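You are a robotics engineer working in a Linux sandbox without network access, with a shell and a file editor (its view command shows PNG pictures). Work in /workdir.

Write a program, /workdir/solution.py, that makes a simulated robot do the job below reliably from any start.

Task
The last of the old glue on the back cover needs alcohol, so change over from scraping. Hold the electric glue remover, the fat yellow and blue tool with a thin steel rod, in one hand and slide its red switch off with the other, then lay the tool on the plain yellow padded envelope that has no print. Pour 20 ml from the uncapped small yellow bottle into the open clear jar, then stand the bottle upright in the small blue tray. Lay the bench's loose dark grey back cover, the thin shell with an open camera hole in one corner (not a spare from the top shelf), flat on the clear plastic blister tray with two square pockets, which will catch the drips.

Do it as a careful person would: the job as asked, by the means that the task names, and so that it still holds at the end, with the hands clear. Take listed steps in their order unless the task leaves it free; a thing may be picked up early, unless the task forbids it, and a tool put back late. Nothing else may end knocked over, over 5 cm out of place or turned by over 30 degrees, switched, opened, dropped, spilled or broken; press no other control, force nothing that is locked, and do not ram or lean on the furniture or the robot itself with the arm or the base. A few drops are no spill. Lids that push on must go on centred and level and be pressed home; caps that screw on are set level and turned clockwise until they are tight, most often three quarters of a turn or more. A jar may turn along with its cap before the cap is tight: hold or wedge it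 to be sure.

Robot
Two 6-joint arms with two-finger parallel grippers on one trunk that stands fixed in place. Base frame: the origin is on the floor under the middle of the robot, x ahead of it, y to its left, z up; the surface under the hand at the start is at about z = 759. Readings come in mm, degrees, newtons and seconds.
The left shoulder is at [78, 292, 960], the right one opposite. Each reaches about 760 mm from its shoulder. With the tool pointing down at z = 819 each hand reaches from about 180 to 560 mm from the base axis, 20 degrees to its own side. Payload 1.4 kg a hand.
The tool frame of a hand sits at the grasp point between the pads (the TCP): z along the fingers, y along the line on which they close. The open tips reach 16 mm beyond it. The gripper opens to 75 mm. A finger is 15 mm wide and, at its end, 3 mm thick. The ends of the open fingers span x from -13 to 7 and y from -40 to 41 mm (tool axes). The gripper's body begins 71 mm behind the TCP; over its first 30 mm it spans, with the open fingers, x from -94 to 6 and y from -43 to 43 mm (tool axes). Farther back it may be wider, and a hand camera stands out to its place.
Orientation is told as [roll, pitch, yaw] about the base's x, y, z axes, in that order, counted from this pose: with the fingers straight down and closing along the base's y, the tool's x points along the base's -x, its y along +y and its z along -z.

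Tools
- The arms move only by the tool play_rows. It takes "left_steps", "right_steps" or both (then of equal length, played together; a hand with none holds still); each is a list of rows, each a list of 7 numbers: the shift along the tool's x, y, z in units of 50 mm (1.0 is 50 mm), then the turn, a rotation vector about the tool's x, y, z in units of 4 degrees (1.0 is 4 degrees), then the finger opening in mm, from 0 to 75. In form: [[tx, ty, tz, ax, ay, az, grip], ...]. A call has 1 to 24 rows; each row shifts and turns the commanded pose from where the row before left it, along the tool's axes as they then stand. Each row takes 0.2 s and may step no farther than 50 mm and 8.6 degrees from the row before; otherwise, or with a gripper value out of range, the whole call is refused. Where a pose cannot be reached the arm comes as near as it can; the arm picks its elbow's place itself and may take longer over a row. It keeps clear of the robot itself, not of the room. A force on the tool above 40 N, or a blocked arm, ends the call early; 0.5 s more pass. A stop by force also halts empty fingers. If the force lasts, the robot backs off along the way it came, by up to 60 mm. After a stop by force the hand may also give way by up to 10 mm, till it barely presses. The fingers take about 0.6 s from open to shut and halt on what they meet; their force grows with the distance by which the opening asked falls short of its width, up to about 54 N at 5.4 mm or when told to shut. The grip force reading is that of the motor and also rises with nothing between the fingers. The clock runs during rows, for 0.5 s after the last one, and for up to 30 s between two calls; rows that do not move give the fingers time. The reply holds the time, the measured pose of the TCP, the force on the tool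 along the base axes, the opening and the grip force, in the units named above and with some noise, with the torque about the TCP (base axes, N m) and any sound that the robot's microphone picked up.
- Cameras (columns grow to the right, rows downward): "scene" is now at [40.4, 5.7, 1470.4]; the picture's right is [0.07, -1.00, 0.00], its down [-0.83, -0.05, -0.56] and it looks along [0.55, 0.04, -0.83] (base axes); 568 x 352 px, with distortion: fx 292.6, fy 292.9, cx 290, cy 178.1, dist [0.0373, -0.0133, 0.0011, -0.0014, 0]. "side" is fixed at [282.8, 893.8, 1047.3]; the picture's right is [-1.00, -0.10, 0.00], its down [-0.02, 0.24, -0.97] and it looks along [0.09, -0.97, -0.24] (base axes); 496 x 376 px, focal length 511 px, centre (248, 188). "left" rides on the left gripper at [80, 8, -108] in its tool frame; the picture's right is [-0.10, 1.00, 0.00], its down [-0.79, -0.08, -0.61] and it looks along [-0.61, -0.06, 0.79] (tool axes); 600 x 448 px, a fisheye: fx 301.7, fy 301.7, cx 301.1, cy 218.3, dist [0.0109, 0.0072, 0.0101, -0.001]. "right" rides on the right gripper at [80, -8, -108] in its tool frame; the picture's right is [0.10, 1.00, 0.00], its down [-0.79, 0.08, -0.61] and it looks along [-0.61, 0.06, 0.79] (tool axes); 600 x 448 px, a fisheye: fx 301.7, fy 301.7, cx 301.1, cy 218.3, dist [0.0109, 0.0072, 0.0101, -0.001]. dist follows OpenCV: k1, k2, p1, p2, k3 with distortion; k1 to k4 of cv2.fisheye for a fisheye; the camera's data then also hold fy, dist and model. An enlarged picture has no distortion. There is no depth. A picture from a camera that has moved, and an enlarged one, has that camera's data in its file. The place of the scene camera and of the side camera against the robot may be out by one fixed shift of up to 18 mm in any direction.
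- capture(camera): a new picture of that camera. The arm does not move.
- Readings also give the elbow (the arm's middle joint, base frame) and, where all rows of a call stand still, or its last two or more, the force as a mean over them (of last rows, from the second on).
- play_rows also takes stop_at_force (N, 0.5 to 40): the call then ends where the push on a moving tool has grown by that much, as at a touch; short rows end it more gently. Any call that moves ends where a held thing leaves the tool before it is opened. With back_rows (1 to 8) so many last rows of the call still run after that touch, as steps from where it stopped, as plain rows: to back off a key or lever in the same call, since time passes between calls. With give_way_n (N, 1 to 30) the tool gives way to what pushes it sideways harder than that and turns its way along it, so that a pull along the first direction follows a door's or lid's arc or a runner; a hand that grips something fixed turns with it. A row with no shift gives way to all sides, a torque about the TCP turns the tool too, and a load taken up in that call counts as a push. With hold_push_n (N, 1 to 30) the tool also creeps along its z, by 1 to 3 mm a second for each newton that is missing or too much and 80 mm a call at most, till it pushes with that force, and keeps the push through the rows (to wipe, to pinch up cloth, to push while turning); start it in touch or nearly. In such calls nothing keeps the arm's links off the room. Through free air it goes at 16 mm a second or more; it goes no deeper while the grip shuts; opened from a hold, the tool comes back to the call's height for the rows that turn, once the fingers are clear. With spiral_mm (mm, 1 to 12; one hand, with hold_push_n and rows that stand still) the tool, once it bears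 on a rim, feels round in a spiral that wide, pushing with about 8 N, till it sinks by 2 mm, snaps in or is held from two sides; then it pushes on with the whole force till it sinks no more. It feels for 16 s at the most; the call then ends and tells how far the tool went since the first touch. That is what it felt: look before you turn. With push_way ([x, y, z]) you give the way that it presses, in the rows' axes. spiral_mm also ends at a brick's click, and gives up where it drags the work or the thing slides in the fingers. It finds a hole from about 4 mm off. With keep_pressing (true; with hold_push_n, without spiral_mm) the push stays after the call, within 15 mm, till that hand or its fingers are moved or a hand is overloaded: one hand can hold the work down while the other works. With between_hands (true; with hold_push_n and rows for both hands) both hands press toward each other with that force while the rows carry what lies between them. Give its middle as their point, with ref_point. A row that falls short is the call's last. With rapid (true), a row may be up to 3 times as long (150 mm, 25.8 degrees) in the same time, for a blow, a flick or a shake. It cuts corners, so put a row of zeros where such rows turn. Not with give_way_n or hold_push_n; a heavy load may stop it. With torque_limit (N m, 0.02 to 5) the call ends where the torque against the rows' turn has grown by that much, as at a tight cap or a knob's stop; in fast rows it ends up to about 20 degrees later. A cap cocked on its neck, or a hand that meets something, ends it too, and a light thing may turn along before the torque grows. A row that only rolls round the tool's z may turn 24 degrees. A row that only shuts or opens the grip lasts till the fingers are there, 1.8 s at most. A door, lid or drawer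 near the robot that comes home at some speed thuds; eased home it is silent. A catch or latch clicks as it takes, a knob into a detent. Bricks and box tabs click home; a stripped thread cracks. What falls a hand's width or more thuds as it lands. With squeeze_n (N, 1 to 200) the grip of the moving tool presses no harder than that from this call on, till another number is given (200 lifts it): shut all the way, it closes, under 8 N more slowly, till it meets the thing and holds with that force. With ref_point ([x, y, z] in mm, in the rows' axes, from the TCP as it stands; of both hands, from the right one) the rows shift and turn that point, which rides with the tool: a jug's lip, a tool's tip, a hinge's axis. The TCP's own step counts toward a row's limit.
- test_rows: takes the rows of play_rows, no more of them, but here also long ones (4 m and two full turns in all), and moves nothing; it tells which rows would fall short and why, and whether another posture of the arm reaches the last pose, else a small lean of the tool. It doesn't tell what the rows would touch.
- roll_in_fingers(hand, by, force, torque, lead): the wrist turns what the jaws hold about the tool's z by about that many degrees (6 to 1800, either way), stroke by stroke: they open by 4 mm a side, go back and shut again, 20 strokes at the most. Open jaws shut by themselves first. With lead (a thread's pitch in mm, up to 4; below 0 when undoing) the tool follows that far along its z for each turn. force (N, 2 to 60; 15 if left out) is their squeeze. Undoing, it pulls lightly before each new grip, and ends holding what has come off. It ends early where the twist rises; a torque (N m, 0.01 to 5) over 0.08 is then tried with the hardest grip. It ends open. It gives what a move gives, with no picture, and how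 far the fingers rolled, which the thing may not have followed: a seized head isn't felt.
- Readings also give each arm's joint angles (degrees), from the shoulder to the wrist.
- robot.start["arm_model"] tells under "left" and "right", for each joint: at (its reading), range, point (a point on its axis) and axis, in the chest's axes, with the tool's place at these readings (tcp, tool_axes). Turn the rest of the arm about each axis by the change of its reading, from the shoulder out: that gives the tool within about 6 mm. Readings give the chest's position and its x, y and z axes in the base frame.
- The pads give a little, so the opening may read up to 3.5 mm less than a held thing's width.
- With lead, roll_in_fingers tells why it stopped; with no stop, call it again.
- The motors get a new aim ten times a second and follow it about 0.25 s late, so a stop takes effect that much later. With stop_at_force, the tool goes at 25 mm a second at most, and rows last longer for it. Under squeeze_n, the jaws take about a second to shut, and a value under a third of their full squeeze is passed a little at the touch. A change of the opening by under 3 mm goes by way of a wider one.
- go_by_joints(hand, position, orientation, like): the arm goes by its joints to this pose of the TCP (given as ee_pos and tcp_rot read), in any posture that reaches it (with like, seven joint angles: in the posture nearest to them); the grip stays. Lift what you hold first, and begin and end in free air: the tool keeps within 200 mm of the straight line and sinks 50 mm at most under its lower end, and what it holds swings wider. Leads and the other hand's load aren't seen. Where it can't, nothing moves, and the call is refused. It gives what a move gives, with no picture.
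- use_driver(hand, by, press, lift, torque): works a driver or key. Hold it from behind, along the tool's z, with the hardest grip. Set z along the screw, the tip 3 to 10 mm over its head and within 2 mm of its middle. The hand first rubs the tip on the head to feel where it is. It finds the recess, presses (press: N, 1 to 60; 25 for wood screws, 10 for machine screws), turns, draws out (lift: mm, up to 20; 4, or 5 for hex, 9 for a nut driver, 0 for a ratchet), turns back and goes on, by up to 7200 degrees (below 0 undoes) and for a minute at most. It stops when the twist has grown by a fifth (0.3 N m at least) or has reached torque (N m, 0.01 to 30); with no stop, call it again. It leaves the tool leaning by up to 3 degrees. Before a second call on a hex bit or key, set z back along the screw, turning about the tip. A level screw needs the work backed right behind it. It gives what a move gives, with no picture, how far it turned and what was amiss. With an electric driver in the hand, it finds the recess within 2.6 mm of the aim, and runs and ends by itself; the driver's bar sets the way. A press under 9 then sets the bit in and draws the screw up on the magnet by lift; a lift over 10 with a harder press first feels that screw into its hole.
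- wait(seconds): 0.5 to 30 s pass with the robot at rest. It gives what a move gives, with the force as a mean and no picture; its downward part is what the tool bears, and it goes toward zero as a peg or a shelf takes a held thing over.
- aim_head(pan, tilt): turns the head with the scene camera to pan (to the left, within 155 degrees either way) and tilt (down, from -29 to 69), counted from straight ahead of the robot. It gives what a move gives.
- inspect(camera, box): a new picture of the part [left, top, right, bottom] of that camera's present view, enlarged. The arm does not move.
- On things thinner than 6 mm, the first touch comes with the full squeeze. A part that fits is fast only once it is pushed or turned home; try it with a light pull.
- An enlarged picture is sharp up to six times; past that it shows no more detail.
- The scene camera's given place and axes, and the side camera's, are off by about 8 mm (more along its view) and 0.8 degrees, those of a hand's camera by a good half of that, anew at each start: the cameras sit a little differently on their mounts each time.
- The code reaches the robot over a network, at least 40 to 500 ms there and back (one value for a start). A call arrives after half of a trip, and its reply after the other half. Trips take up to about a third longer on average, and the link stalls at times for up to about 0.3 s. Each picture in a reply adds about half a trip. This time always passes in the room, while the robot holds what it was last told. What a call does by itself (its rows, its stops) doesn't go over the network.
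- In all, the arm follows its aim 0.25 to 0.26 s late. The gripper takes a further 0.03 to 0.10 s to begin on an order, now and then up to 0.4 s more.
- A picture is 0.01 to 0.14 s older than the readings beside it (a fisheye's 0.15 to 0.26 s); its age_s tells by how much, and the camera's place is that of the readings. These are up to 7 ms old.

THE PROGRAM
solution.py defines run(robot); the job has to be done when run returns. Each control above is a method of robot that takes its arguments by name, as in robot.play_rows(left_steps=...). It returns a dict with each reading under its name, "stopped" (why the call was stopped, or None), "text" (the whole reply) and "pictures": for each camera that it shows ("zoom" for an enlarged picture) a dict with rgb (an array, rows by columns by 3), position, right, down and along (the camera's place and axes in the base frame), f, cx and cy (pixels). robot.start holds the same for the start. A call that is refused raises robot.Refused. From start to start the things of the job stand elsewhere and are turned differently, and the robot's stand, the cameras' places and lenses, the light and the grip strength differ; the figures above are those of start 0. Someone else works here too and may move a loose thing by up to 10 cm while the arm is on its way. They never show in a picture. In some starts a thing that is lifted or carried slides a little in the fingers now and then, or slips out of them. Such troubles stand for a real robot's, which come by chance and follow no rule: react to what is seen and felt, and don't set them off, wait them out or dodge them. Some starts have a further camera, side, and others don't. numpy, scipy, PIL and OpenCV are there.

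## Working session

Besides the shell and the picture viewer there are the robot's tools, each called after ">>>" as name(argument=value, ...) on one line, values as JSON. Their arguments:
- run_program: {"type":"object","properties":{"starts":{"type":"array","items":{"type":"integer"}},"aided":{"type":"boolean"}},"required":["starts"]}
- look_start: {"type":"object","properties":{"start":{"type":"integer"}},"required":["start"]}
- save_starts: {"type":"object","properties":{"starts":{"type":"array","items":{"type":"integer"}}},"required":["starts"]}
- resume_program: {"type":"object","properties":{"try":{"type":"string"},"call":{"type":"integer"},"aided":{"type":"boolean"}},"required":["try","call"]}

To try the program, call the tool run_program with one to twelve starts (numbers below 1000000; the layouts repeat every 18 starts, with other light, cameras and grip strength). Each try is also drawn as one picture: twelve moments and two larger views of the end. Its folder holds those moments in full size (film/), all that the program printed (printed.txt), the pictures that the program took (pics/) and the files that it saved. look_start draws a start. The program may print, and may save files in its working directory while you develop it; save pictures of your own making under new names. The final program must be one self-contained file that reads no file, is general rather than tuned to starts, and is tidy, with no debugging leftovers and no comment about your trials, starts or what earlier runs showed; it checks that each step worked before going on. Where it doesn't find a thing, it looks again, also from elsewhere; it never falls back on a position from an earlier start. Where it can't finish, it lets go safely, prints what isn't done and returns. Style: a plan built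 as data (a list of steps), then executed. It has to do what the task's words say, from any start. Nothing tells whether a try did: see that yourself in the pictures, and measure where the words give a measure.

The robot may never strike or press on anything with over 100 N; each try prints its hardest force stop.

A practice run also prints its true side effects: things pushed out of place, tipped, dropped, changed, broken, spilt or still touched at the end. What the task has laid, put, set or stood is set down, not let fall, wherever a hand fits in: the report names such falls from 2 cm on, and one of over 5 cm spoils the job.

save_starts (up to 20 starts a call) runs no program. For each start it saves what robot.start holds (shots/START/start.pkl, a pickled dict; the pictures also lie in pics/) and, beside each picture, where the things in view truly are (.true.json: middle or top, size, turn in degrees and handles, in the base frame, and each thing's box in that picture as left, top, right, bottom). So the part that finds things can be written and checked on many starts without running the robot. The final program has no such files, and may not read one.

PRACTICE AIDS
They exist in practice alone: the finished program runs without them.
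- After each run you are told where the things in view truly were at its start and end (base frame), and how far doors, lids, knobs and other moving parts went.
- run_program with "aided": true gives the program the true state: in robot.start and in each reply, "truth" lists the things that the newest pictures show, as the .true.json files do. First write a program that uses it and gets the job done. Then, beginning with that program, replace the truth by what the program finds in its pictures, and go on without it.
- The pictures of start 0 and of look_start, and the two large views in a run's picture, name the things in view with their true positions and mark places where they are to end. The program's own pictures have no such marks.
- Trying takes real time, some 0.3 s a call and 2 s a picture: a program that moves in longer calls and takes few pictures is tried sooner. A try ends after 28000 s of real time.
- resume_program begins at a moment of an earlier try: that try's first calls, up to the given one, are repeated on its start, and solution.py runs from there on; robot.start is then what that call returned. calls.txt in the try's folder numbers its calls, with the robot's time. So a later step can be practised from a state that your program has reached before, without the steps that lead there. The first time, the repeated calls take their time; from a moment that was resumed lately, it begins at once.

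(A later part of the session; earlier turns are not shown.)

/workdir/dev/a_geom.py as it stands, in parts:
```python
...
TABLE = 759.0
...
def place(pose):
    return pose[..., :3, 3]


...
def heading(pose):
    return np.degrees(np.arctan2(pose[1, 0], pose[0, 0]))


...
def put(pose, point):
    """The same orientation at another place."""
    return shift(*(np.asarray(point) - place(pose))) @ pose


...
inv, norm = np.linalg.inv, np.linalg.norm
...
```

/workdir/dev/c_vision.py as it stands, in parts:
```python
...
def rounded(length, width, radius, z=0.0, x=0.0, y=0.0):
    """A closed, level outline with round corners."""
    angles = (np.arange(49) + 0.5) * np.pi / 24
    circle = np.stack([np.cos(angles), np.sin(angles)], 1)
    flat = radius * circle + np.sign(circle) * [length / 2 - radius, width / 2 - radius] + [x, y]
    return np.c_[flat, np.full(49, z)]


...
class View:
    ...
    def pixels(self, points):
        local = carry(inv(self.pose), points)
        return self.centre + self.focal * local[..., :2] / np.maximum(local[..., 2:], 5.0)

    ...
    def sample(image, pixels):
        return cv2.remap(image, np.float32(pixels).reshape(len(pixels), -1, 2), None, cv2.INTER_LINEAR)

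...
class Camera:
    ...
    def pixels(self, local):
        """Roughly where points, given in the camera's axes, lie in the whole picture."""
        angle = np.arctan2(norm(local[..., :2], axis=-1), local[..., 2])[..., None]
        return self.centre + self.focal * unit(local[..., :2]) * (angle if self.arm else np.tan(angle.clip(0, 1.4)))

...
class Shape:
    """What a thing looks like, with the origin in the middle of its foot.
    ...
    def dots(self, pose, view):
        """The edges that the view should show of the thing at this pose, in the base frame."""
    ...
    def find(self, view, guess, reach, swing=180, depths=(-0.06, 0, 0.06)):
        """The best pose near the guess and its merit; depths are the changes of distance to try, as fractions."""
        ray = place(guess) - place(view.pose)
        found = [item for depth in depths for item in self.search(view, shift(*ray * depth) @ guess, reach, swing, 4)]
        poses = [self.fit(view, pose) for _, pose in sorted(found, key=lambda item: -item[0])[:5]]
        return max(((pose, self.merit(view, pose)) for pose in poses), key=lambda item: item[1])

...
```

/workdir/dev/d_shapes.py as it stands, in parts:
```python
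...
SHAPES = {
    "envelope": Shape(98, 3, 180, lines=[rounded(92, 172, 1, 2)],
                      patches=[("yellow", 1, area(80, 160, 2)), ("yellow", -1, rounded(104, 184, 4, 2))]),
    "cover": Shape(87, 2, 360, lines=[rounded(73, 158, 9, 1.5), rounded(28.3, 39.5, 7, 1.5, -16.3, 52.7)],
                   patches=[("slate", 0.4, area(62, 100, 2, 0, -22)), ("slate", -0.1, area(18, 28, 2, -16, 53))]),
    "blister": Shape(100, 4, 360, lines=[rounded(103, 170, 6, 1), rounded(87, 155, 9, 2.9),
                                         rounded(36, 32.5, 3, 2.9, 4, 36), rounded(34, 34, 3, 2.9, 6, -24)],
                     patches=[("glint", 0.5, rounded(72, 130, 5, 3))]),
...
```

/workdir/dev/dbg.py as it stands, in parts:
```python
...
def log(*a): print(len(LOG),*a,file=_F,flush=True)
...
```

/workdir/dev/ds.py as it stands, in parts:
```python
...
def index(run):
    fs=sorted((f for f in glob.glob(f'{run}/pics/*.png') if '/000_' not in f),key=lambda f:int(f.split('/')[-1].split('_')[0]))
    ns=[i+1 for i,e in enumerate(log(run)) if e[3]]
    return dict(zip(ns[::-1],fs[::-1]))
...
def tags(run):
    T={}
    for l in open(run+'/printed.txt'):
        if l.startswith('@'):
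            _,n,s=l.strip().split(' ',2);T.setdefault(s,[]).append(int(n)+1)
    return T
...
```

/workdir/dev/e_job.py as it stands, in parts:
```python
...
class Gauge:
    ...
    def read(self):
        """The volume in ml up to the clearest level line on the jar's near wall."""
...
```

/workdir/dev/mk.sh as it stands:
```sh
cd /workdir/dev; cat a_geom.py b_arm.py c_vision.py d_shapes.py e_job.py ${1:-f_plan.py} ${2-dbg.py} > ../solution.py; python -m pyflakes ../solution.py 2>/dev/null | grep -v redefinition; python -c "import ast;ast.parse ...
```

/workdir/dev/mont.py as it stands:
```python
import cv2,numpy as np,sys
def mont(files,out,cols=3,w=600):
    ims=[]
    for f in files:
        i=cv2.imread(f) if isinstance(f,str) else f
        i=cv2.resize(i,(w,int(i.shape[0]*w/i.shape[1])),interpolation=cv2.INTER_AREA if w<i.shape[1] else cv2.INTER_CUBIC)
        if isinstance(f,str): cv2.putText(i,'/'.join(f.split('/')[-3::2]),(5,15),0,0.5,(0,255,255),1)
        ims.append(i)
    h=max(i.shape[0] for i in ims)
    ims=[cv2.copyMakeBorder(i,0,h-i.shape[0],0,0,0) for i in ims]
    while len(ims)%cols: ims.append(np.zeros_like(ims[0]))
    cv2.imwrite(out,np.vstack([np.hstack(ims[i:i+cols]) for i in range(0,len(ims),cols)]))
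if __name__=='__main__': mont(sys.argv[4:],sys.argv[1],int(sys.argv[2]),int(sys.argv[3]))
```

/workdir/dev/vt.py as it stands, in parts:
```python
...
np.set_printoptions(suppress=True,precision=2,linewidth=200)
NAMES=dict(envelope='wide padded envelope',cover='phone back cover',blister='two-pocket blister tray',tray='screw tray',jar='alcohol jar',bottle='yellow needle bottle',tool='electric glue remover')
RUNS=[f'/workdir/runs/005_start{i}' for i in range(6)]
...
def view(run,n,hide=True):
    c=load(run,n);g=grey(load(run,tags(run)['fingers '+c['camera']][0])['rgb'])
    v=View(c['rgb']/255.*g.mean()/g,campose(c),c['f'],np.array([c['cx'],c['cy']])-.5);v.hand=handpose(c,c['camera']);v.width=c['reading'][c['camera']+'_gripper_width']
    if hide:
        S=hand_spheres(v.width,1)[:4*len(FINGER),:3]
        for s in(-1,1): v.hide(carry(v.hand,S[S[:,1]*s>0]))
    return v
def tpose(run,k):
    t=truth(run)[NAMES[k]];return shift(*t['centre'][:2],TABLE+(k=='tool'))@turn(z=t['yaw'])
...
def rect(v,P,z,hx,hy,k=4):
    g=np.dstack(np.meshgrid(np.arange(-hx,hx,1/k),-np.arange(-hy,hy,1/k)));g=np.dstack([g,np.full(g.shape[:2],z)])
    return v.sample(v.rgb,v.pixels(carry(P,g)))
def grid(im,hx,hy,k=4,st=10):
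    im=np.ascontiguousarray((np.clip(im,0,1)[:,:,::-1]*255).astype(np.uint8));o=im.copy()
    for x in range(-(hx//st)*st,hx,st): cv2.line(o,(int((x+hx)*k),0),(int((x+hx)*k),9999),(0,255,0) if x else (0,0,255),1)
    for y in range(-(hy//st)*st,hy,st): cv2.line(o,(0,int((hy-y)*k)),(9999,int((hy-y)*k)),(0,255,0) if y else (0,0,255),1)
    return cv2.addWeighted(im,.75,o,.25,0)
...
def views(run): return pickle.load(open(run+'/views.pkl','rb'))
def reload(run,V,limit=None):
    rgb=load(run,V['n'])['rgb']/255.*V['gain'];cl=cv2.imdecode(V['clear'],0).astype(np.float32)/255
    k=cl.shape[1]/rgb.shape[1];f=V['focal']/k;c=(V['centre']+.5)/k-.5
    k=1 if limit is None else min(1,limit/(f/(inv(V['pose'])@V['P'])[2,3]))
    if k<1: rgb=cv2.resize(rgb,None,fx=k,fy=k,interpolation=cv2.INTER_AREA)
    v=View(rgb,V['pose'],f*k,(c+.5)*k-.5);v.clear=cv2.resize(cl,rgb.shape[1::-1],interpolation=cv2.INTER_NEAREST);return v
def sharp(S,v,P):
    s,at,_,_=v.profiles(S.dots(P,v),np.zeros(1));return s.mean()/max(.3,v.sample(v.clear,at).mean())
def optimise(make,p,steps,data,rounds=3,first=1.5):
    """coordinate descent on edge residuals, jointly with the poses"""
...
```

View /tmp/m.png

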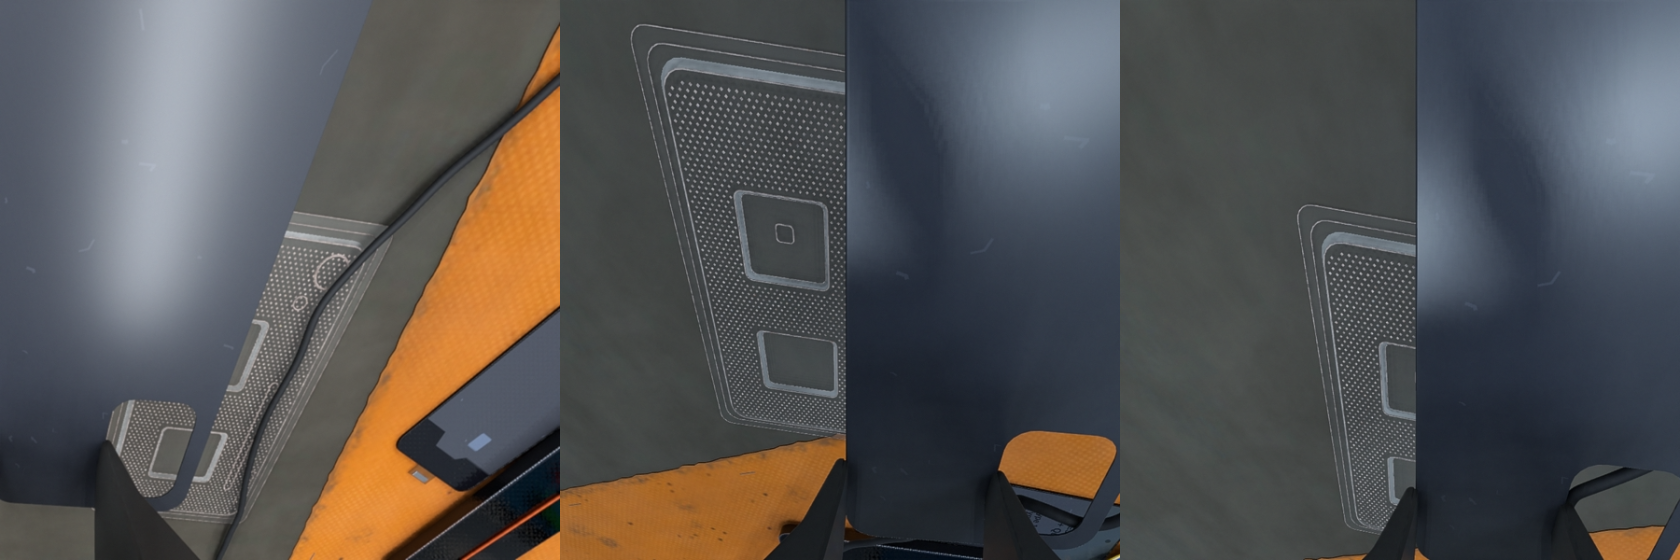

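```bash
cd /workdir/runs/008_start14; awk '$1>=233 && $1<=294' log.txt | sed 's/ w [0-9.]* [0-9.]* t .*//; s/cpu.*//' | cut -c1-150 | grep -v ">> check"; python ../../dev/mont.py /tmp/m.png 4 400 v257_bl* v258* v261* v262* v274* v275* v28[34]*
```

```text
233 see tray spot 0.98 [397.1  26.4 757.3] tilt [ 0.6 -0.1] yaw -15.1 ('d', [-0.3, -1.3, 9.9])
233 >> take ['cover', 'blister'] 
233 >> park ['left'] 
234    mv l travel 14 at [264.4 471.3 985.3] lag [4.4 1.3 0.3] [-0.1 -0.   0.4] F [4.6, 2.7, 2.4]
234 >> look ['right', 'cover', ''] 
235    mv r travel 8 at [ 346.6 -251.6  907. ] lag [ 0.1 -0.3  2.3] [-0.3  0.2 -0.5] F [1.3, -0.2, 0.5]
236 see cover spot 1.00 [ 362.1 -179.   765. ] tilt [-4.  -2.8] yaw -15.4 ('d', [16.4, 17.3, 6.0])
237    mv r settle 5 at [ 376.2 -155.   853.4] lag [-1.2 -0.1  3.1] [ 0.1 -0.   0.1] F [-4.9, -3.1, -0.6]
238    mv r settle 1 at [ 379.4 -145.2  845.9] lag [-2.2  0.3  1.8] [0.2 0.4 0.1] F [-5.7, -3.7, 0.6]
239 see cover spot 1.00 [ 351.7 -179.   763.8] tilt [ 0.1 -0.6] yaw -15.4 ('d', [-0.3, 7.1, 2.9])
240    mv r settle 2 at [ 385.6 -135.9  810.3] lag [2.7 3.4 5.9] [ 0.5 -0.5  0.4] F [-0.6, -1.8, 1.9]
241    mv r settle 1 at [ 379.9 -138.4  801.7] lag [1.2 3.1 5. ] [ 0.4 -0.4  0.1] F [-2.3, -0.5, 0.2]
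242 see cover spot 1.00 [ 352.2 -178.6  764.4] tilt [-0.1 -0. ] yaw -15.2 ('d', [0.4, 1.2, 0.3])
243    mv r settle 1 at [ 381.  -137.7  795.9] lag [1.3 2.5 4.3] [ 0.3 -0.3 -0. ] F [-0.4, -0.8, 1.2]
244    mv r lower 2 at [ 381.5 -136.5  790.2] lag [1.8 3.3 4.9] [ 0.3 -0.4 -0.1] F [0.1, -1.1, 1.8]
245    mv r lower 1 at [ 381.6 -136.5  786.1] lag [2.1 3.7 4.9] [ 0.2 -0.3 -0.2] F [-0.1, -1.3, 2.0]
246    mv r lower 1 at [ 380.9 -136.7  783.5] lag [1.8 3.8 4.7] [ 0.1 -0.3 -0.2] F [0.4, 0.0, 2.3]
247    mv r lower 1 at [ 381.4 -137.5  781.9] lag [2.2 3.2 5.1] [ 0.3 -0.3 -0.1] F [-0.5, 0.7, 2.0]
248    mv r lower 1 at [ 381.4 -137.6  781.7] lag [2.2 3.1 6.9] [ 0.3 -0.3 -0.1] F [-1.7, -0.7, 3.2]
249    mv r lower 1 at [ 381.4 -137.6  781.5] lag [2.2 3.1 8.7] [ 0.3 -0.3 -0.1] F [-1.2, -0.1, 4.3]
250    mv r lower 1 at [ 380.8 -137.7  781.1] lag [ 1.6  3.  10.3] [ 0.3 -0.3 -0.1] F [-1.7, -0.4, 5.9]
250 lowered 1.0
251    mv r grip 3 at [ 380.6 -136.6  781.1] lag [ 1.4  4.1 10.3] [ 0.4 -0.1 -0.1] F [0.2, 0.8, 6.4]
252    mv r take 5 at [ 375.7 -139.2  790.1] lag [-3.5  1.5 -5.7] [-0.1  0.9 -0.1] F [0.0, 0.1, -2.7]
253 see cover check_hold 0.99 [ 346.5 -181.4  773.2] tilt [1.4 0.2] yaw -14.7 
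253    grip [17.2 48.  17.8] z [  0.3  11.9 -56.1] y [-57.3   0.4  -0.2]
254    mv r take 4 at [ 376.4 -140.6  841. ] lag [-2.8  0.1 -4.8] [-0.1  0.8 -0.1] F [3.0, 1.3, -3.5]
255 see cover check_hold 1.00 [ 347.3 -183.   824. ] tilt [ 1.4 -0.1] yaw -14.8 
255    grip [16.9 48.4 17.7] z [  0.5  11.7 -56.1] y [-57.3   0.3  -0.4]
255 >> lay ['cover', 'blister'] 
255 >> look ['right', 'blister', ''] 
256    mv r travel 22 at [ 499.3 -141.8  914.6] lag [-1.8  4.   4.4] [ 0.4 -0.3  0.7] F [-11.4, -4.8, -2.9]
257 see blister spot 0.70 [ 543.2 -187.5  741.1] tilt [-3.3 -0.8] yaw -113.1 ('d', [14.3, 19.5, -17.9])
258 see cover check_hold 0.97 [ 462.9 -106.3  897.1] tilt [ 0.2 -0.3] yaw -114.5 
258    grip [17.2 47.7 17.9] z [  0.3  12.1 -56. ] y [-57.3   0.5  -0.2]
259    mv r travel 12 at [ 579.3 -220.1  811.6] lag [-1.1  1.9 -6.3] [-0.4  0.9 -0.1] F [7.8, 3.1, 1.1]
260    mv r settle 1 at [ 580.  -220.7  798.8] lag [-1.3  3.  -6. ] [-0.2  0.8 -0. ] F [14.0, 3.2, -1.7]
261 see cover check_hold 0.99 [ 542.7 -186.1  781. ] tilt [0.1 0.3] yaw -113.0 
261    grip [17.4 47.8 17.7] z [ -0.1  12.1 -56. ] y [-57.3   0.4   0.2]
262 see blister spot 0.37 [ 543.5 -205.2  735.1] tilt [ 0.3 -0.3] yaw -120.3 ('d', [0.3, -17.7, -6.0])
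263    mv r settle 1 at [ 578.8 -222.1  791. ] lag [-2.8  3.  -4.7] [-0.1  1.1  0.1] F [11.5, 3.3, 0.1]
264    mv r settle 1 at [ 580.3 -222.2  791.9] lag [-2.7  3.  -1.8] [0.1 0.8 0.1] F [3.7, 1.9, 1.2]
265    mv r settle 1 at [ 580.2 -222.1  791.8] lag [-2.8  3.2  0.9] [0.3 0.4 0.1] F [-5.4, -0.2, -0.3]
266    mv r settle 1 at [ 583.1 -221.7  793.1] lag [-0.   3.7  5. ] [ 0.5 -0.3  0.1] F [-7.9, -1.2, 0.9]
267    mv r settle 1 at [ 582.6 -221.7  791.5] lag [2.  4.2 7.3] [ 0.6 -0.7  0. ] F [-0.6, -0.2, 1.1]
268    mv r settle 1 at [ 582.8 -221.8  790.8] lag [4.2 4.5 9.1] [ 0.7 -1.1 -0. ] F [4.3, 1.1, 2.3]
269    mv r lower 2 at [ 582.4 -222.1  788.6] lag [ 5.3  4.5 16.9] [ 0.9 -1.5  0. ] F [-4.1, -1.6, 3.2]
270    mv r lower 2 at [ 582.4 -221.   788. ] lag [ 6.6  5.7 26.3] [ 0.9 -1.9  0.1] F [-0.5, -0.8, 7.0]
271    mv r lower 2 at [ 582.3 -220.5  787.1] lag [ 7.7  6.9 35.4] [ 1.1 -2.4  0.3] F [-9.7, -1.8, 8.3]
271 lowered 24.3
272    mv r lay 3 at [ 577.9 -223.2  822.9] lag [ 3.3  4.2 11.2] [ 0.9 -1.2  0.2] F [-11.4, -2.2, -0.6]
272 !! lay Trouble('the cover did not come to rest on the blister')
272 >> lay ['cover', 'blister'] 
272 >> look ['right', 'blister', ''] 
273    mv r travel 11 at [ 509.5 -130.9  875.4] lag [ -3.1  -3.6 -17.6] [-1.3  2.9 -0.3] F [13.3, 5.6, 0.8]
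274 see blister spot 0.93 [ 506.7 -189.2  729.4] tilt [ 2.9 -0.7] yaw -112.8 ('d', [-36.5, -1.7, -11.7])
275 see cover check_hold 0.97 [472.3 -96.6 857.8] tilt [0.8 0.9] yaw -113.5 
275    grip [17.  47.6 17.6] z [  0.5  13.2 -55.8] y [-57.3   0.3  -0.5]
276    mv r travel 11 at [ 547.9 -223.6  798.3] lag [-3.4  1.4 -8.5] [-0.4  1.2 -0.5] F [13.2, 2.9, -1.9]
277    mv r settle 1 at [ 550.8 -223.9  792.2] lag [-3.6  2.4 -3.4] [-0.1  1.2 -0. ] F [6.4, 1.8, 0.1]
278    mv r settle 1 at [ 552.9 -223.7  791.7] lag [-1.9  3.6  1.9] [0.2 0.8 0.3] F [2.5, -0.1, 1.1]
279    mv r settle 1 at [ 553.3 -223.7  791. ] lag [-0.1  4.8  6.5] [0.5 0.  0.6] F [8.3, 2.0, 2.4]
280    mv r settle 1 at [ 553.1 -224.   790.3] lag [ 1.5  5.7 10.5] [ 0.7 -0.7  0.7] F [-7.5, -1.1, 2.2]
281    mv r settle 1 at [ 553.5 -224.1  790.3] lag [ 3.6  6.6 14.5] [ 0.9 -1.   0.8] F [1.0, 1.1, 3.6]
282    mv r settle 1 at [ 553.4 -224.   789.6] lag [ 5.5  7.5 17.9] [ 1.  -1.3  0.7] F [-3.8, -1.1, 5.0]
283 see cover check_hold 0.96 [ 516.4 -189.8  771.6] tilt [-0.4  0.1] yaw -112.9 
283    grip [17.1 47.6 17.6] z [  0.3  13.  -55.8] y [-57.3   0.3  -0.2]
284 see blister spot 0.34 [ 508.9 -190.8  736.9] tilt [-0.4  3. ] yaw -114.8 ('d', [-5.1, 0.2, 6.7])
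285    mv r settle 1 at [ 553.3 -224.3  788.4] lag [ 7.4  8.3 27.3] [ 1.4 -1.9  0.7] F [-3.6, 0.0, 6.7]
286    mv r settle 1 at [ 553.4 -224.1  787.3] lag [ 9.4  9.3 35.7] [ 1.9 -2.4  0.8] F [-2.5, -0.8, 10.3]
287    mv r settle 1 at [ 552.9 -223.6  786.5] lag [10.9 10.7 43.5] [ 2.3 -2.9  0.8] F [-8.4, -1.9, 12.1]
288    mv r settle 1 at [ 553.3 -224.   785.8] lag [12.8 11.8 50.6] [ 2.7 -3.2  0.8] F [-9.4, -0.6, 13.9]
289    mv r settle 1 at [ 553.6 -224.   783.8] lag [15.1 12.8 55.8] [ 3.1 -3.5  0.9] F [-3.0, -1.1, 17.0]
290    mv r settle 1 at [ 557.4 -225.9  782.2] lag [21.1 12.  59.6] [ 3.  -4.8  0.9] F [0.4, -0.2, 18.6]
291    mv r lower 2 at [ 557.6 -225.9  781.5] lag [25.  11.6 68.9] [ 2.9 -5.4  1.2] F [-2.9, 0.3, 20.8]
292    mv r lower 2 at [ 557.5 -224.9  780.3] lag [28.8 12.1 77.7] [ 2.9 -6.1  1.5] F [-1.0, -0.9, 22.0]
293    mv r lower 2 at [ 558.  -225.3  779.3] lag [33.  11.9 86.7] [ 2.8 -6.6  1.5] F [-1.8, -0.7, 25.9]
293 lowered 27.5
294    mv r lay 3 at [ 555.4 -225.   784.7] lag [30.4 12.2 32.1] [ 2.9 -6.8  0.5] F [4.4, 0.3, 8.7]
294 !! lay Trouble('the cover did not come to rest on the blister')
294 >> lay ['cover', 'blister'] 
294 >> look ['right', 'blister', ''] 
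```

View /tmp/m.png

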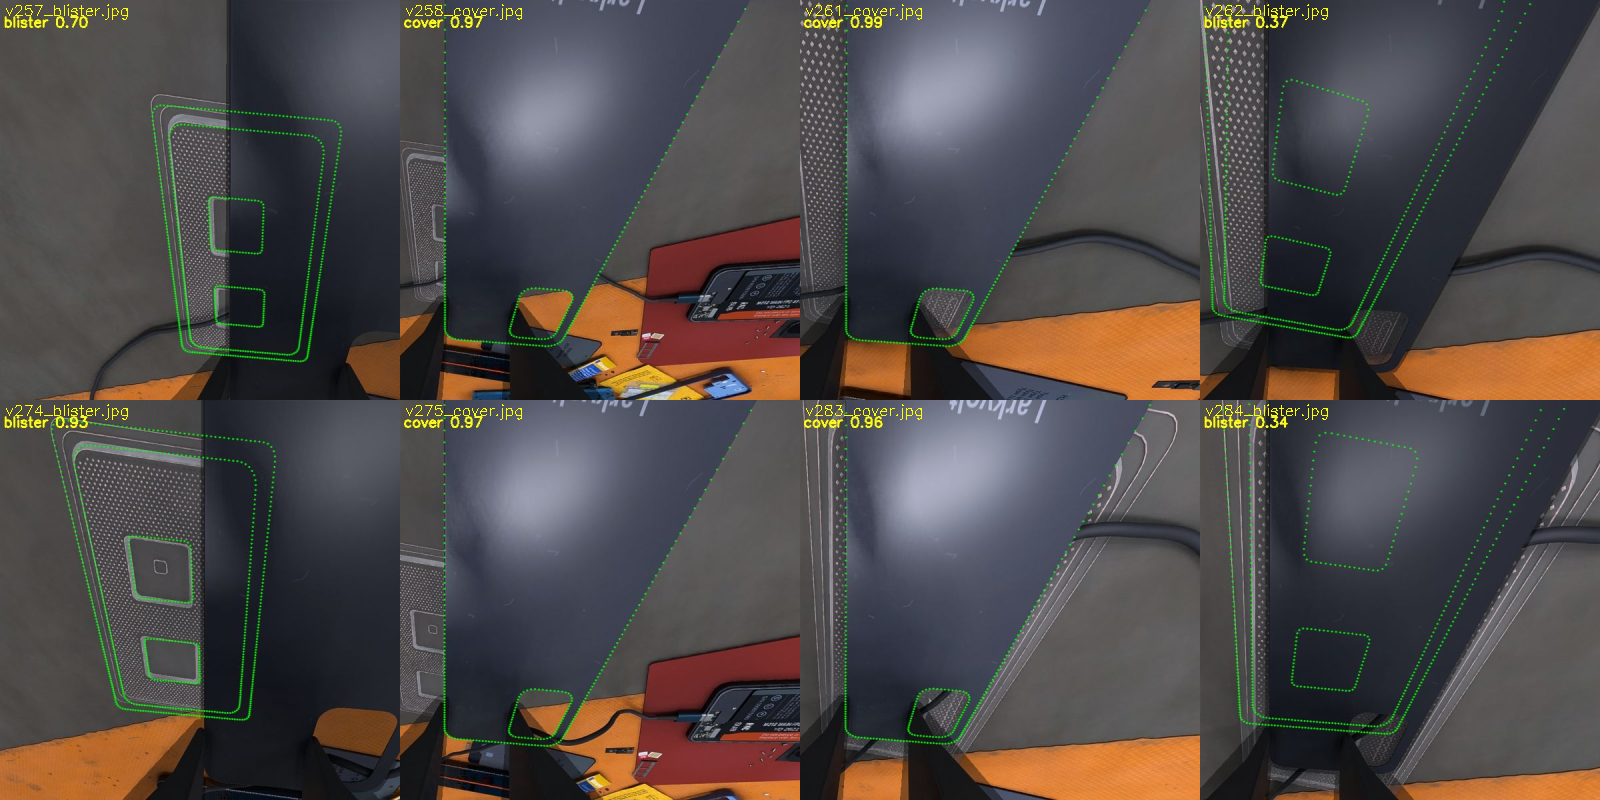

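```bash
cd /workdir/dev; cat ds.py; cat > t19.py <<'E'
from vt import *
print({k:v for k,v in tags(RUNS[0]).items() if 'blister' in k or 'envelope' in k})
ims=[]
for name,runs in(('blister',(2,3,4)),('envelope',(2,))):
  for i in runs:
    run=RUNS[i];k=[k for k in tags(run) if name in k];n=tags(run)[k[0]][-1]
    v=view(run,n);P,m=SHAPES[name].find(v,tpose(run,name),40,20);print(name,i,n,m,place(P)-place(tpose(run,name)),norm(place(v.pose)-place(P)))
    ims.append(grid(rect(v,P,2,60,95,5)*1.5,60,95,5))
cv2.imwrite('/tmp/m.png',np.hstack(ims[:2]+ims[3:]))
E
python t19.py
```

```text
import pickle,re,cv2,json,numpy as np,glob,functools
@functools.lru_cache(50)
def log(run): return pickle.load(open(run+'/log.pkl','rb'))
@functools.lru_cache(50)
def index(run):
    fs=sorted((f for f in glob.glob(f'{run}/pics/*.png') if '/000_' not in f),key=lambda f:int(f.split('/')[-1].split('_')[0]))
    ns=[i+1 for i,e in enumerate(log(run)) if e[3]]
    return dict(zip(ns[::-1],fs[::-1]))
def load(run,n):
    f=index(run)[n];e=log(run)[n-1]
    c=dict(list(e[3].values())[0]);c['rgb']=cv2.imread(f)[:,:,::-1].copy();c['file']=f;c['camera']=e[1]['camera'];c['reading']=e[4];return c
def tags(run):
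    T={}
    for l in open(run+'/printed.txt'):
        if l.startswith('@'):
            _,n,s=l.strip().split(' ',2);T.setdefault(s,[]).append(int(n)+1)
    return T
def truth(run):
    T={}
    for e in log(run)[::-1]:
        for t in e[2].get('truth',[]):T[t['name']]=t
    return T
{'envelope': [23], 'two-pocket blister tray': [53]}
blister 2 55 0.4460823195114928 [ -5.06  15.22 -13.27] 255.558514089346
blister 3 55 0.42701497692318147 [  5.42 -11.12 -10.35] 252.2398043290946
blister 4 54 0.424961697415692 [ -6.98 -14.7   -9.94] 253.3643614013347
envelope 2 23 0.8381729691700673 [39.03  4.41 -9.62] 255.19833474238067
```

View /tmp/m.png

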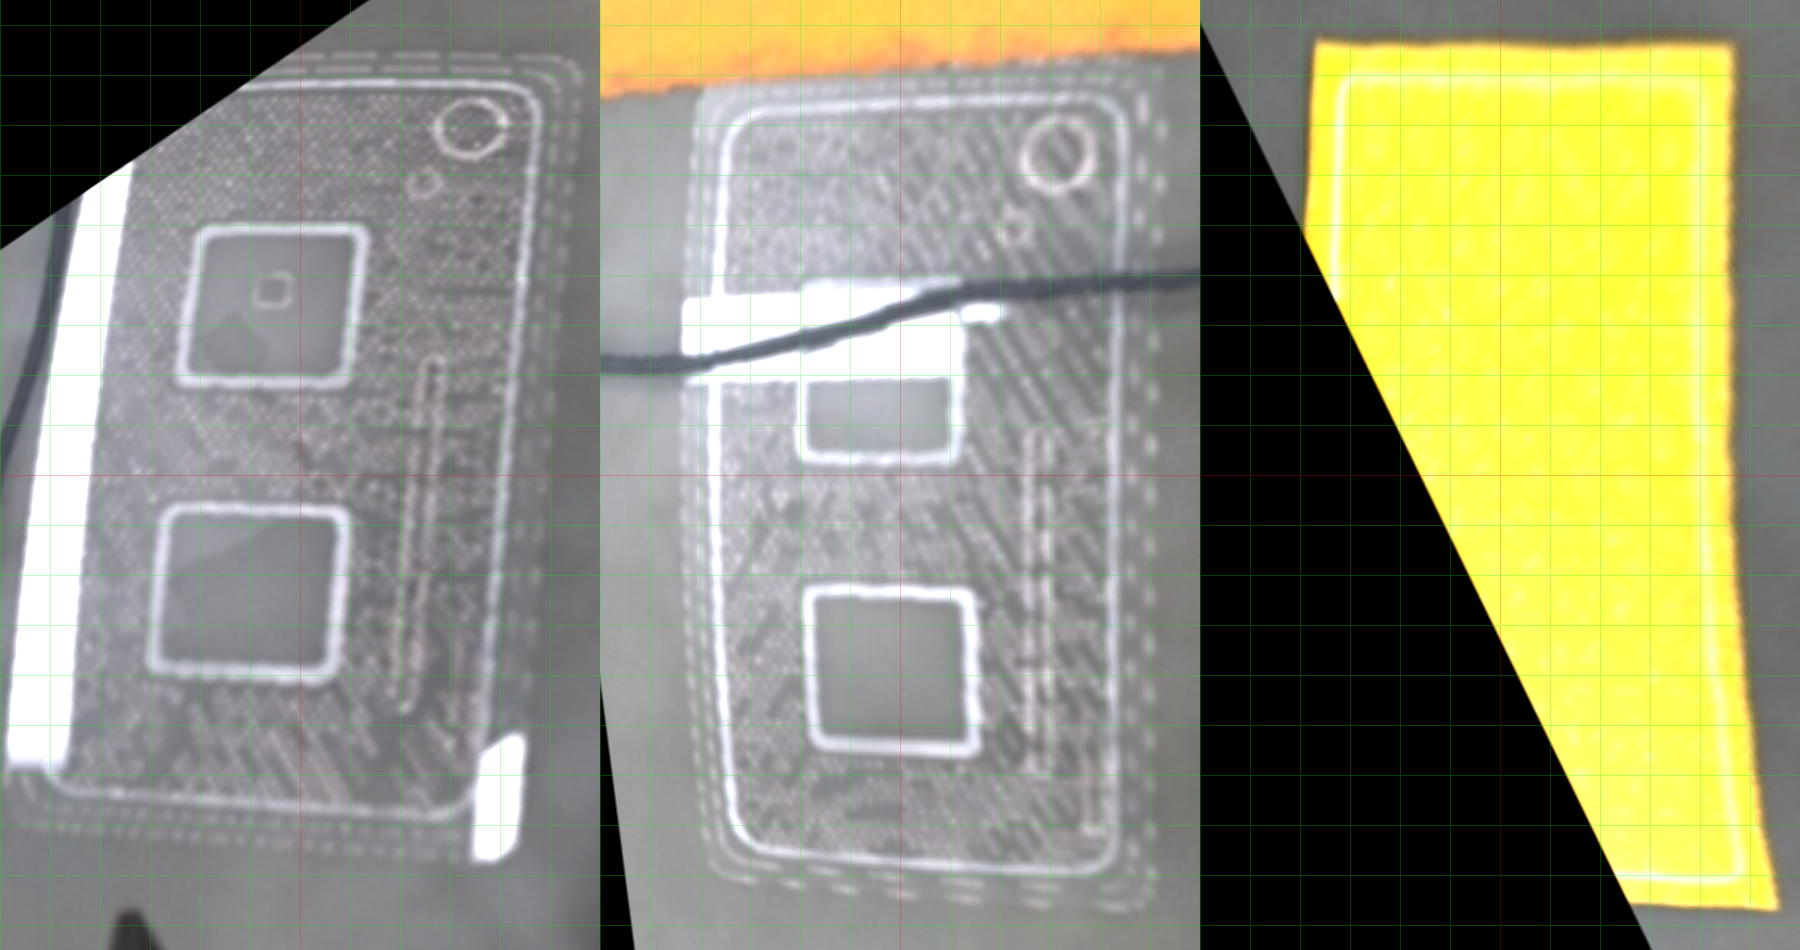

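```bash
cd /workdir/dev; cat > t19.py <<'E'
from vt import *
ims=[];D={}
for name in('blister','envelope'):
  for i,run in enumerate(RUNS):
    k=[k for k in tags(run) if name in k];n0=tags(run)[k[0]][-1]
    for n in range(n0-2,n0+3):
      if n in index(run) and log(run)[n-1][0]=='inspect':
        v=view(run,n);P,m=SHAPES[name].find(v,tpose(run,name),40,20);print(name,i,n-n0,'%.2f'%m,place(P)-place(tpose(run,name)),'%.0f'%norm(place(v.pose)-place(P)),v.rgb.shape)
        D.setdefault(name,[]).append((v,P,m,run,n))
pickle.dump({k:[(P,m,run,n) for v,P,m,run,n in d] for k,d in D.items()},open('/tmp/flat.pkl','wb'))
for name,c in(('blister',2),('envelope',1)):
  for v,P,m,_,_ in sorted(D[name],key=lambda d:-d[2])[:c]: ims.append(grid(rect(v,P,2,60,95,5)*(1.5 if c==2 else 1),60,95,5))
cv2.imwrite('/tmp/m.png',np.hstack(ims))
E
python t19.py
```

```text
blister 0 1 0.83 [ 7.31 -6.87 -0.21] 244 (600, 600, 3)
blister 1 1 0.83 [-9.49  5.88 -4.06] 248 (600, 600, 3)
blister 2 1 0.83 [ 1.47 -2.14  5.09] 235 (600, 600, 3)
blister 3 1 0.81 [ 1.47 -5.79  3.44] 238 (600, 600, 3)
blister 4 1 0.79 [-4.69 -6.24 -2.38] 246 (600, 600, 3)
blister 5 1 0.83 [ 8.02 12.6  12.74] 230 (600, 600, 3)Traceback (most recent call last):
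  File "/workdir/dev/t19.py", line 12, in <module>
    for v,P,m,_,_ in sorted(D[name],key=lambda d:-d[2])[:c]: ims.append(grid(rect(v,P,2,60,95,5)*(1.5 if c==2 else 1),60,95,5))
                            ~^^^^^^
KeyError: 'envelope'
```

View /tmp/m.png

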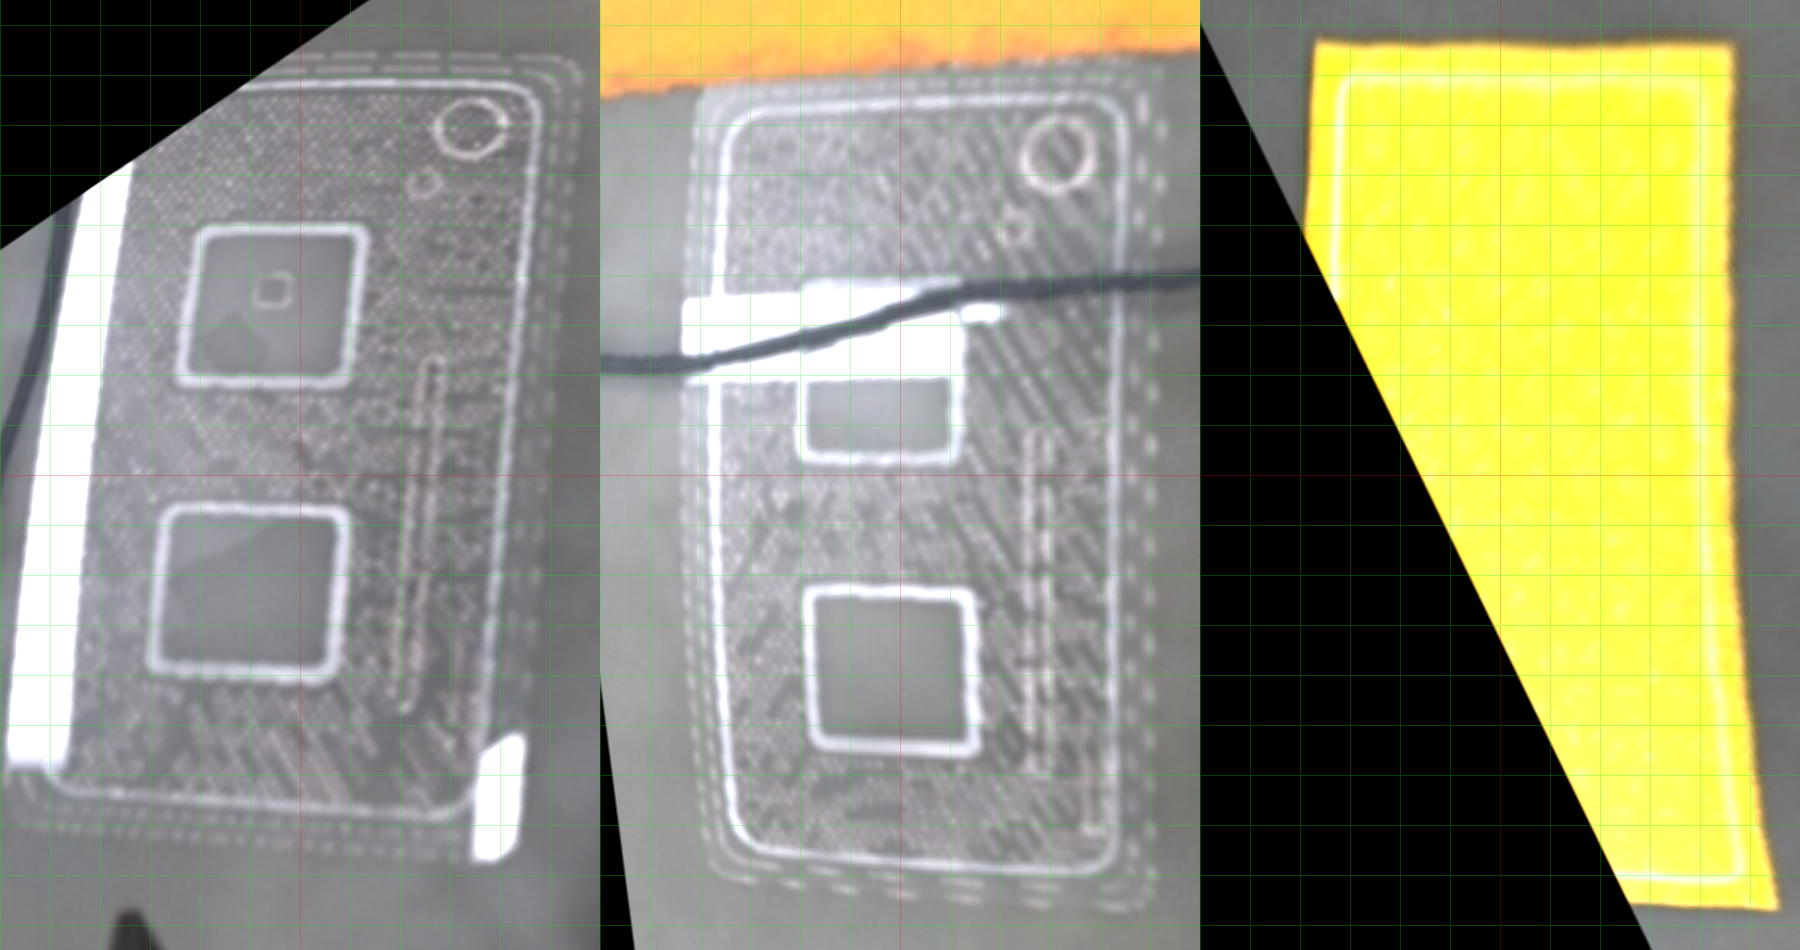

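```bash
cd /workdir/dev; cat > t19.py <<'E'
from vt import *
import glob
ims=[]
for i in(2,0):
    run=RUNS[i];n=tags(run)[NAMES['blister']][-1]+1
    v=view(run,n);P,m=SHAPES['blister'].find(v,tpose(run,'blister'),40,20);ims.append(grid(rect(v,P,2,60,95,4)*1.5,60,95,4))
E=[(run,V) for run in sorted(glob.glob('/workdir/runs/00[678]*')) for V in views(run) if V['name']=='envelope' and V['who'][:2]==['spot','look']]
for run,V in E[1:2]:
    v=reload(run,V);ims.append(grid(rect(v,V['P'],2,60,95,4),60,95,4))
cv2.imwrite('/tmp/m.png',np.hstack(ims));print(len(E))
E
python t19.py
```

```text
10
```

View /tmp/m.png

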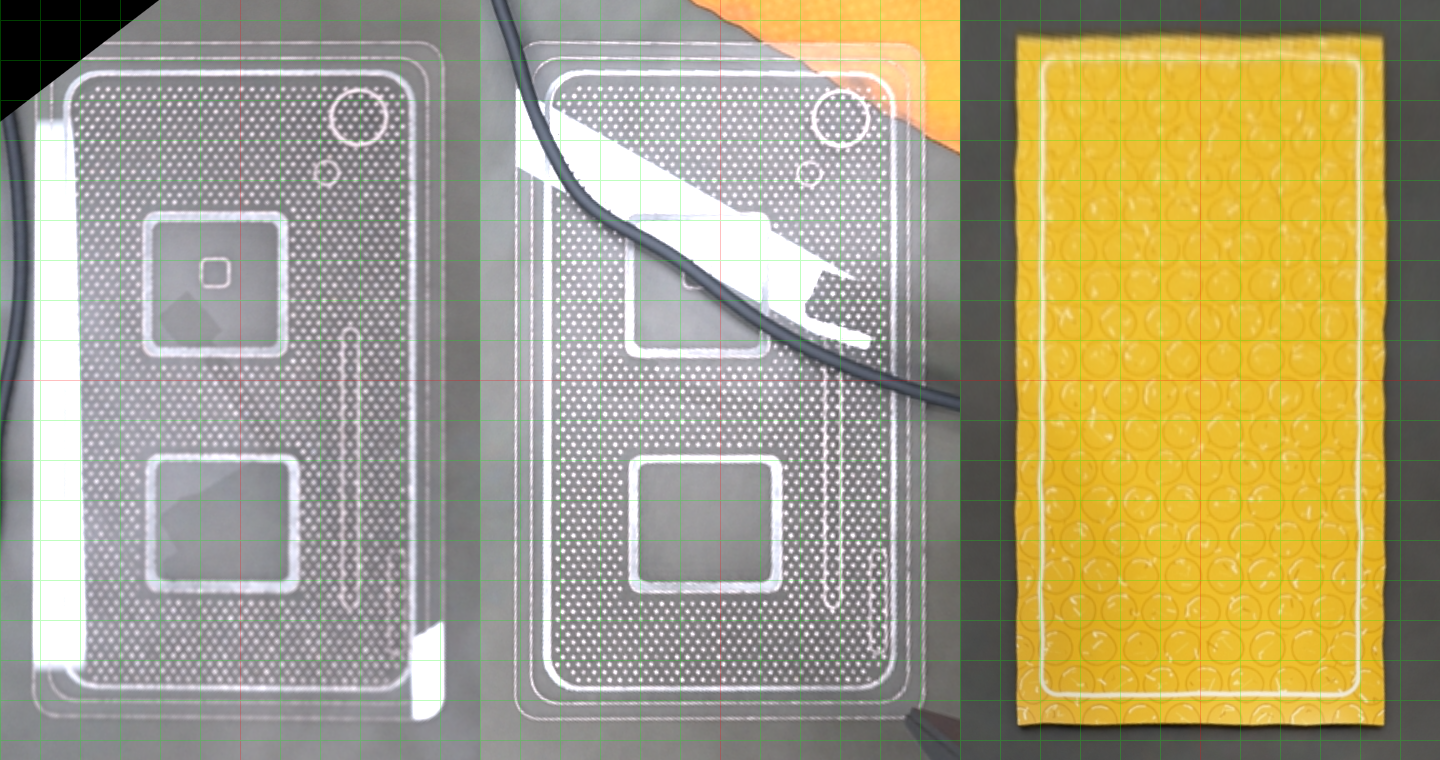

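```bash
cd /workdir/dev; cat > t20.py <<'E'
from vt import *
import glob
data=[]
for run in RUNS:
    n=tags(run)[NAMES['blister']][-1]+1
    v=view(run,n);P,m=SHAPES['blister'].find(v,tpose(run,'blister'),40,180);data.append((v,P));print('%.2f'%m,place(P)-place(tpose(run,'blister')),heading(P)-heading(tpose(run,'blister')))
def mk(p):
    return Shape(100,4,360,lines=[rounded(p['a'],p['b'],7,p['z0']),rounded(p['a2'],p['b2'],8,p['z0']),rounded(p['c'],p['d'],9,p['z1']),
      rounded(p['e'],p['f'],3,p['z2'],p['x1'],p['y1']),rounded(p['g'],p['h'],3,p['z2'],p['x2'],p['y2']),rounded(14.4,14.4,7.2,3,p['x3'],p['y3'])])
p=dict(a=102.6,b=169.5,z0=1,a2=94.5,b2=161,c=87,d=155,z1=2.9,e=33.5,f=29.5,z2=2,x1=4.2,y1=36,g=31.5,h=31.5,x2=6.3,y2=-24,x3=-29.5,y3=-65.5)
st={k:.35 for k in p if k not in('a','b','z0')}
optimise(mk,p,st,data,2)
E=[(reload(run,V),V['P']) for run in sorted(glob.glob('/workdir/runs/00[678]*')) for V in views(run) if V['name']=='envelope' and V['who'][:2]==['spot','look']]
def mk(p): return Shape(98,3,180,lines=[rounded(92,172,1,2),rounded(p['a'],p['b'],4,p['z'])])
optimise(mk,dict(a=79,b=159,z=2.5),dict(a=.4,b=.5,z=.3),E,2,4)
E
python t20.py
```

```text
0.97 [ 7.83 -6.    0.06] 178.9187140089877
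0.95 [-9.15  7.48 -5.41] -185.49209051262122
0.98 [ 1.42 -1.9   5.27] -180.3976789339091
0.96 [ 2.25 -5.56  3.56] 179.9739910249623
0.96 [-4.64 -5.74 -0.87] -178.94905872389845
0.98 [ 8.69 11.47 12.01] -178.35645907480023
0.700 a=102.60 b=169.50 z0=1.00 a2=94.50 b2=161.00 c=87.00 d=153.95 z1=2.55 e=33.15 f=30.20 z2=0.60 x1=3.85 y1=35.65 g=31.85 h=31.50 x2=5.95 y2=-23.65 x3=-29.50 y3=-65.50
0.703 a=102.60 b=169.50 z0=1.00 a2=93.80 b2=160.65 c=87.70 d=153.77 z1=1.85 e=33.50 f=30.20 z2=0.60 x1=3.85 y1=35.48 g=31.85 h=31.68 x2=5.95 y2=-23.65 x3=-29.32 y3=-65.15
0.877 a=80.20 b=159.00 z=3.70
0.877 a=79.80 b=160.00 z=4.00
```

```bash
cd /workdir/dev; cp d_shapes.py old/d_shapes_008.py; cp e_job.py old/e_job_008.py; cp b_arm.py old/b_arm_008.py; cp c_vision.py old/c_vision_008.py
python - <<'E'
s=open('d_shapes.py').read()
s=s.replace('''Shape(98, 3, 180, lines=[rounded(92, 172, 1, 2)],''','''Shape(98, 3, 180, lines=[rounded(92, 172, 1, 2), rounded(80, 159.5, 4, 3.5)],''')
s=s.replace('''lines=[rounded(103, 170, 6, 1), rounded(87, 155, 9, 2.9),
                                         rounded(36, 32.5, 3, 2.9, 4, 36), rounded(34, 34, 3, 2.9, 6, -24)],''','''lines=[rounded(102.6, 169.5, 7, 1), rounded(94, 160.7, 8, 1),
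                                         rounded(87.4, 154, 9, 2.2), rounded(14.4, 14.4, 7.2, 3, -29.4, -65.3),
                                         rounded(33.5, 30.2, 3, 0.6, 4, 35.5), rounded(31.8, 31.6, 3, 0.6, 6, -23.7)],''')
open('d_shapes.py','w').write(s)
E
cat > t21.py <<'E'
from vt import *
import glob
name=sys.argv[1];S=SHAPES[name]
for run in sorted(glob.glob('/workdir/runs/00[678]*')):
  out=[]
  for V in [V for V in views(run) if V['name']==name and V['who'][0]=='spot'][:5]:
    v=reload(run,V);g=put(V['guess'],[*place(V['guess'])[:2],TABLE]);P,m=S.find(v,g,45);seen=v.sample(v.clear,v.pixels(S.dots(P,v)[:,:3])).mean()
    out.append('%d %s %.2f@%.0f>%.2f@%.0f s%.2f v%.1f%s'%(V['n'],V['who'][1][:2],V['m'],V['P'][2,3]-TABLE,m,P[2,3]-TABLE,sharp(S,v,P),seen,'F' if abs(heading(inv(P)@V['P']))>90 and name=='blister' else ''))
  print(run[-10:],' | '.join(out))
E
python t21.py blister & python t21.py envelope > /tmp/e.txt; wait; cat /tmp/e.txt
```

```text
006_start2 203 lo 0.67@-1>0.62@9 s0.50 v0.5
007_start2 313 lo 0.92@-1>0.86@3 s0.67 v0.5 | 319 la 0.32@-7>0.29@-10 s0.35 v0.3F | 342 la 0.83@5>0.76@3 s0.52 v0.6
007_start3 242 lo 0.90@2>0.89@4 s0.65 v0.7 | 248 la 0.41@-0>0.38@7 s0.44 v0.3F | 266 la 0.47@17>0.45@-7 s0.42 v0.4F
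007_start7 446 lo 1.00@-4>1.00@-3 s0.72 v0.6 | 451 la 0.40@-17>0.40@-10 s0.56 v0.2F | 469 la 0.80@6>0.86@1 s0.59 v0.7F
08_start14 257 lo 0.70@-18>0.68@-3 s0.68 v0.4 | 262 la 0.37@-24>0.43@-11 s0.40 v0.4 | 274 lo 0.93@-30>0.94@-24 s0.67 v0.6 | 284 la 0.34@-22>0.89@4 s0.70 v0.5F | 296 lo 0.67@-10>0.66@-7 s0.71 v0.4
008_start2 260 lo 0.87@-3>0.81@-9 s0.60 v0.5 | 265 la 0.31@-1>0.32@-4 s0.39 v0.2 | 277 la 0.62@-0>0.63@9 s0.41 v0.5
008_start6 331 lo 0.78@14>0.73@16 s0.70 v0.4 | 337 la 0.22@7>0.35@-15 s0.39 v0.2 | 361 la 0.76@15>0.70@8 s0.40 v0.6
008_start7 261 lo 0.98@-3>0.98@-3 s0.70 v0.6 | 266 la 0.39@-16>0.39@-10 s0.54 v0.2 | 283 la 0.98@0>0.86@1 s0.60 v0.7
008_start8 261 lo 0.85@-1>0.83@2 s0.69 v0.5 | 266 la 0.39@-15>0.40@-10 s0.51 v0.2 | 282 la 0.97@1>0.94@2 s0.57 v0.6F
008_start9 385 lo 0.61@-11>0.64@-18 s0.48 v0.4F | 386 lo 0.61@2>0.62@4 s0.53 v0.4 | 388 lo 0.44@-8>0.47@-10 s0.56 v0.3F | 389 lo 0.09@14>0.00@12 s0.47 v0.4 | 399 lo 0.51@-2>0.48@1 s0.47 v0.3F
006_start2 79 lo 0.93@-8>0.93@-8 s0.91 v1.0
007_start2 69 lo 0.94@-9>0.94@-8 s0.91 v1.0 | 74 la 0.91@-8>0.91@-1 s0.90 v0.7 | 87 la 0.96@-1>0.95@-1 s0.88 v0.9
007_start3 72 lo 0.93@-11>0.93@1 s0.91 v0.8 | 77 la 0.96@-10>0.94@-4 s0.91 v0.7 | 89 la 0.96@-2>0.98@-2 s0.90 v0.9
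007_start7 
08_start14 99 lo 0.92@-9>0.92@4 s0.92 v0.8 | 104 la 0.95@-21>0.87@-3 s0.91 v0.6 | 111 lo 0.90@-1>0.90@-2 s0.92 v0.9 | 116 la 0.95@-9>0.90@-1 s0.92 v0.6 | 128 la 0.96@-9>0.93@-0 s0.89 v0.9
008_start2 68 lo 0.94@-9>0.94@-9 s0.91 v1.0 | 73 la 0.94@-8>0.89@-1 s0.91 v0.7 | 86 la 0.97@-0>0.96@-0 s0.88 v0.9
008_start6 143 lo 0.92@-6>0.93@-6 s0.91 v0.9 | 148 la 0.95@-5>0.92@2 s0.90 v0.6 | 160 la 0.94@-12>0.93@3 s0.90 v0.9
008_start7 69 lo 0.94@-2>0.95@-2 s0.92 v1.0 | 75 la 0.95@-3>0.89@3 s0.92 v0.7 | 92 la 0.96@4>0.96@4 s0.89 v0.9
008_start8 70 lo 0.93@7>0.93@7 s0.90 v0.8 | 75 la 0.91@-1>0.92@-1 s0.91 v0.7 | 93 la 0.94@-0>0.94@0 s0.90 v0.9
008_start9 172 lo 0.87@-10>0.87@-8 s0.90 v1.0 | 177 la 0.90@-5>0.90@-5 s0.91 v0.8 | 193 la 0.91@-13>0.89@-5 s0.87 v0.9
```

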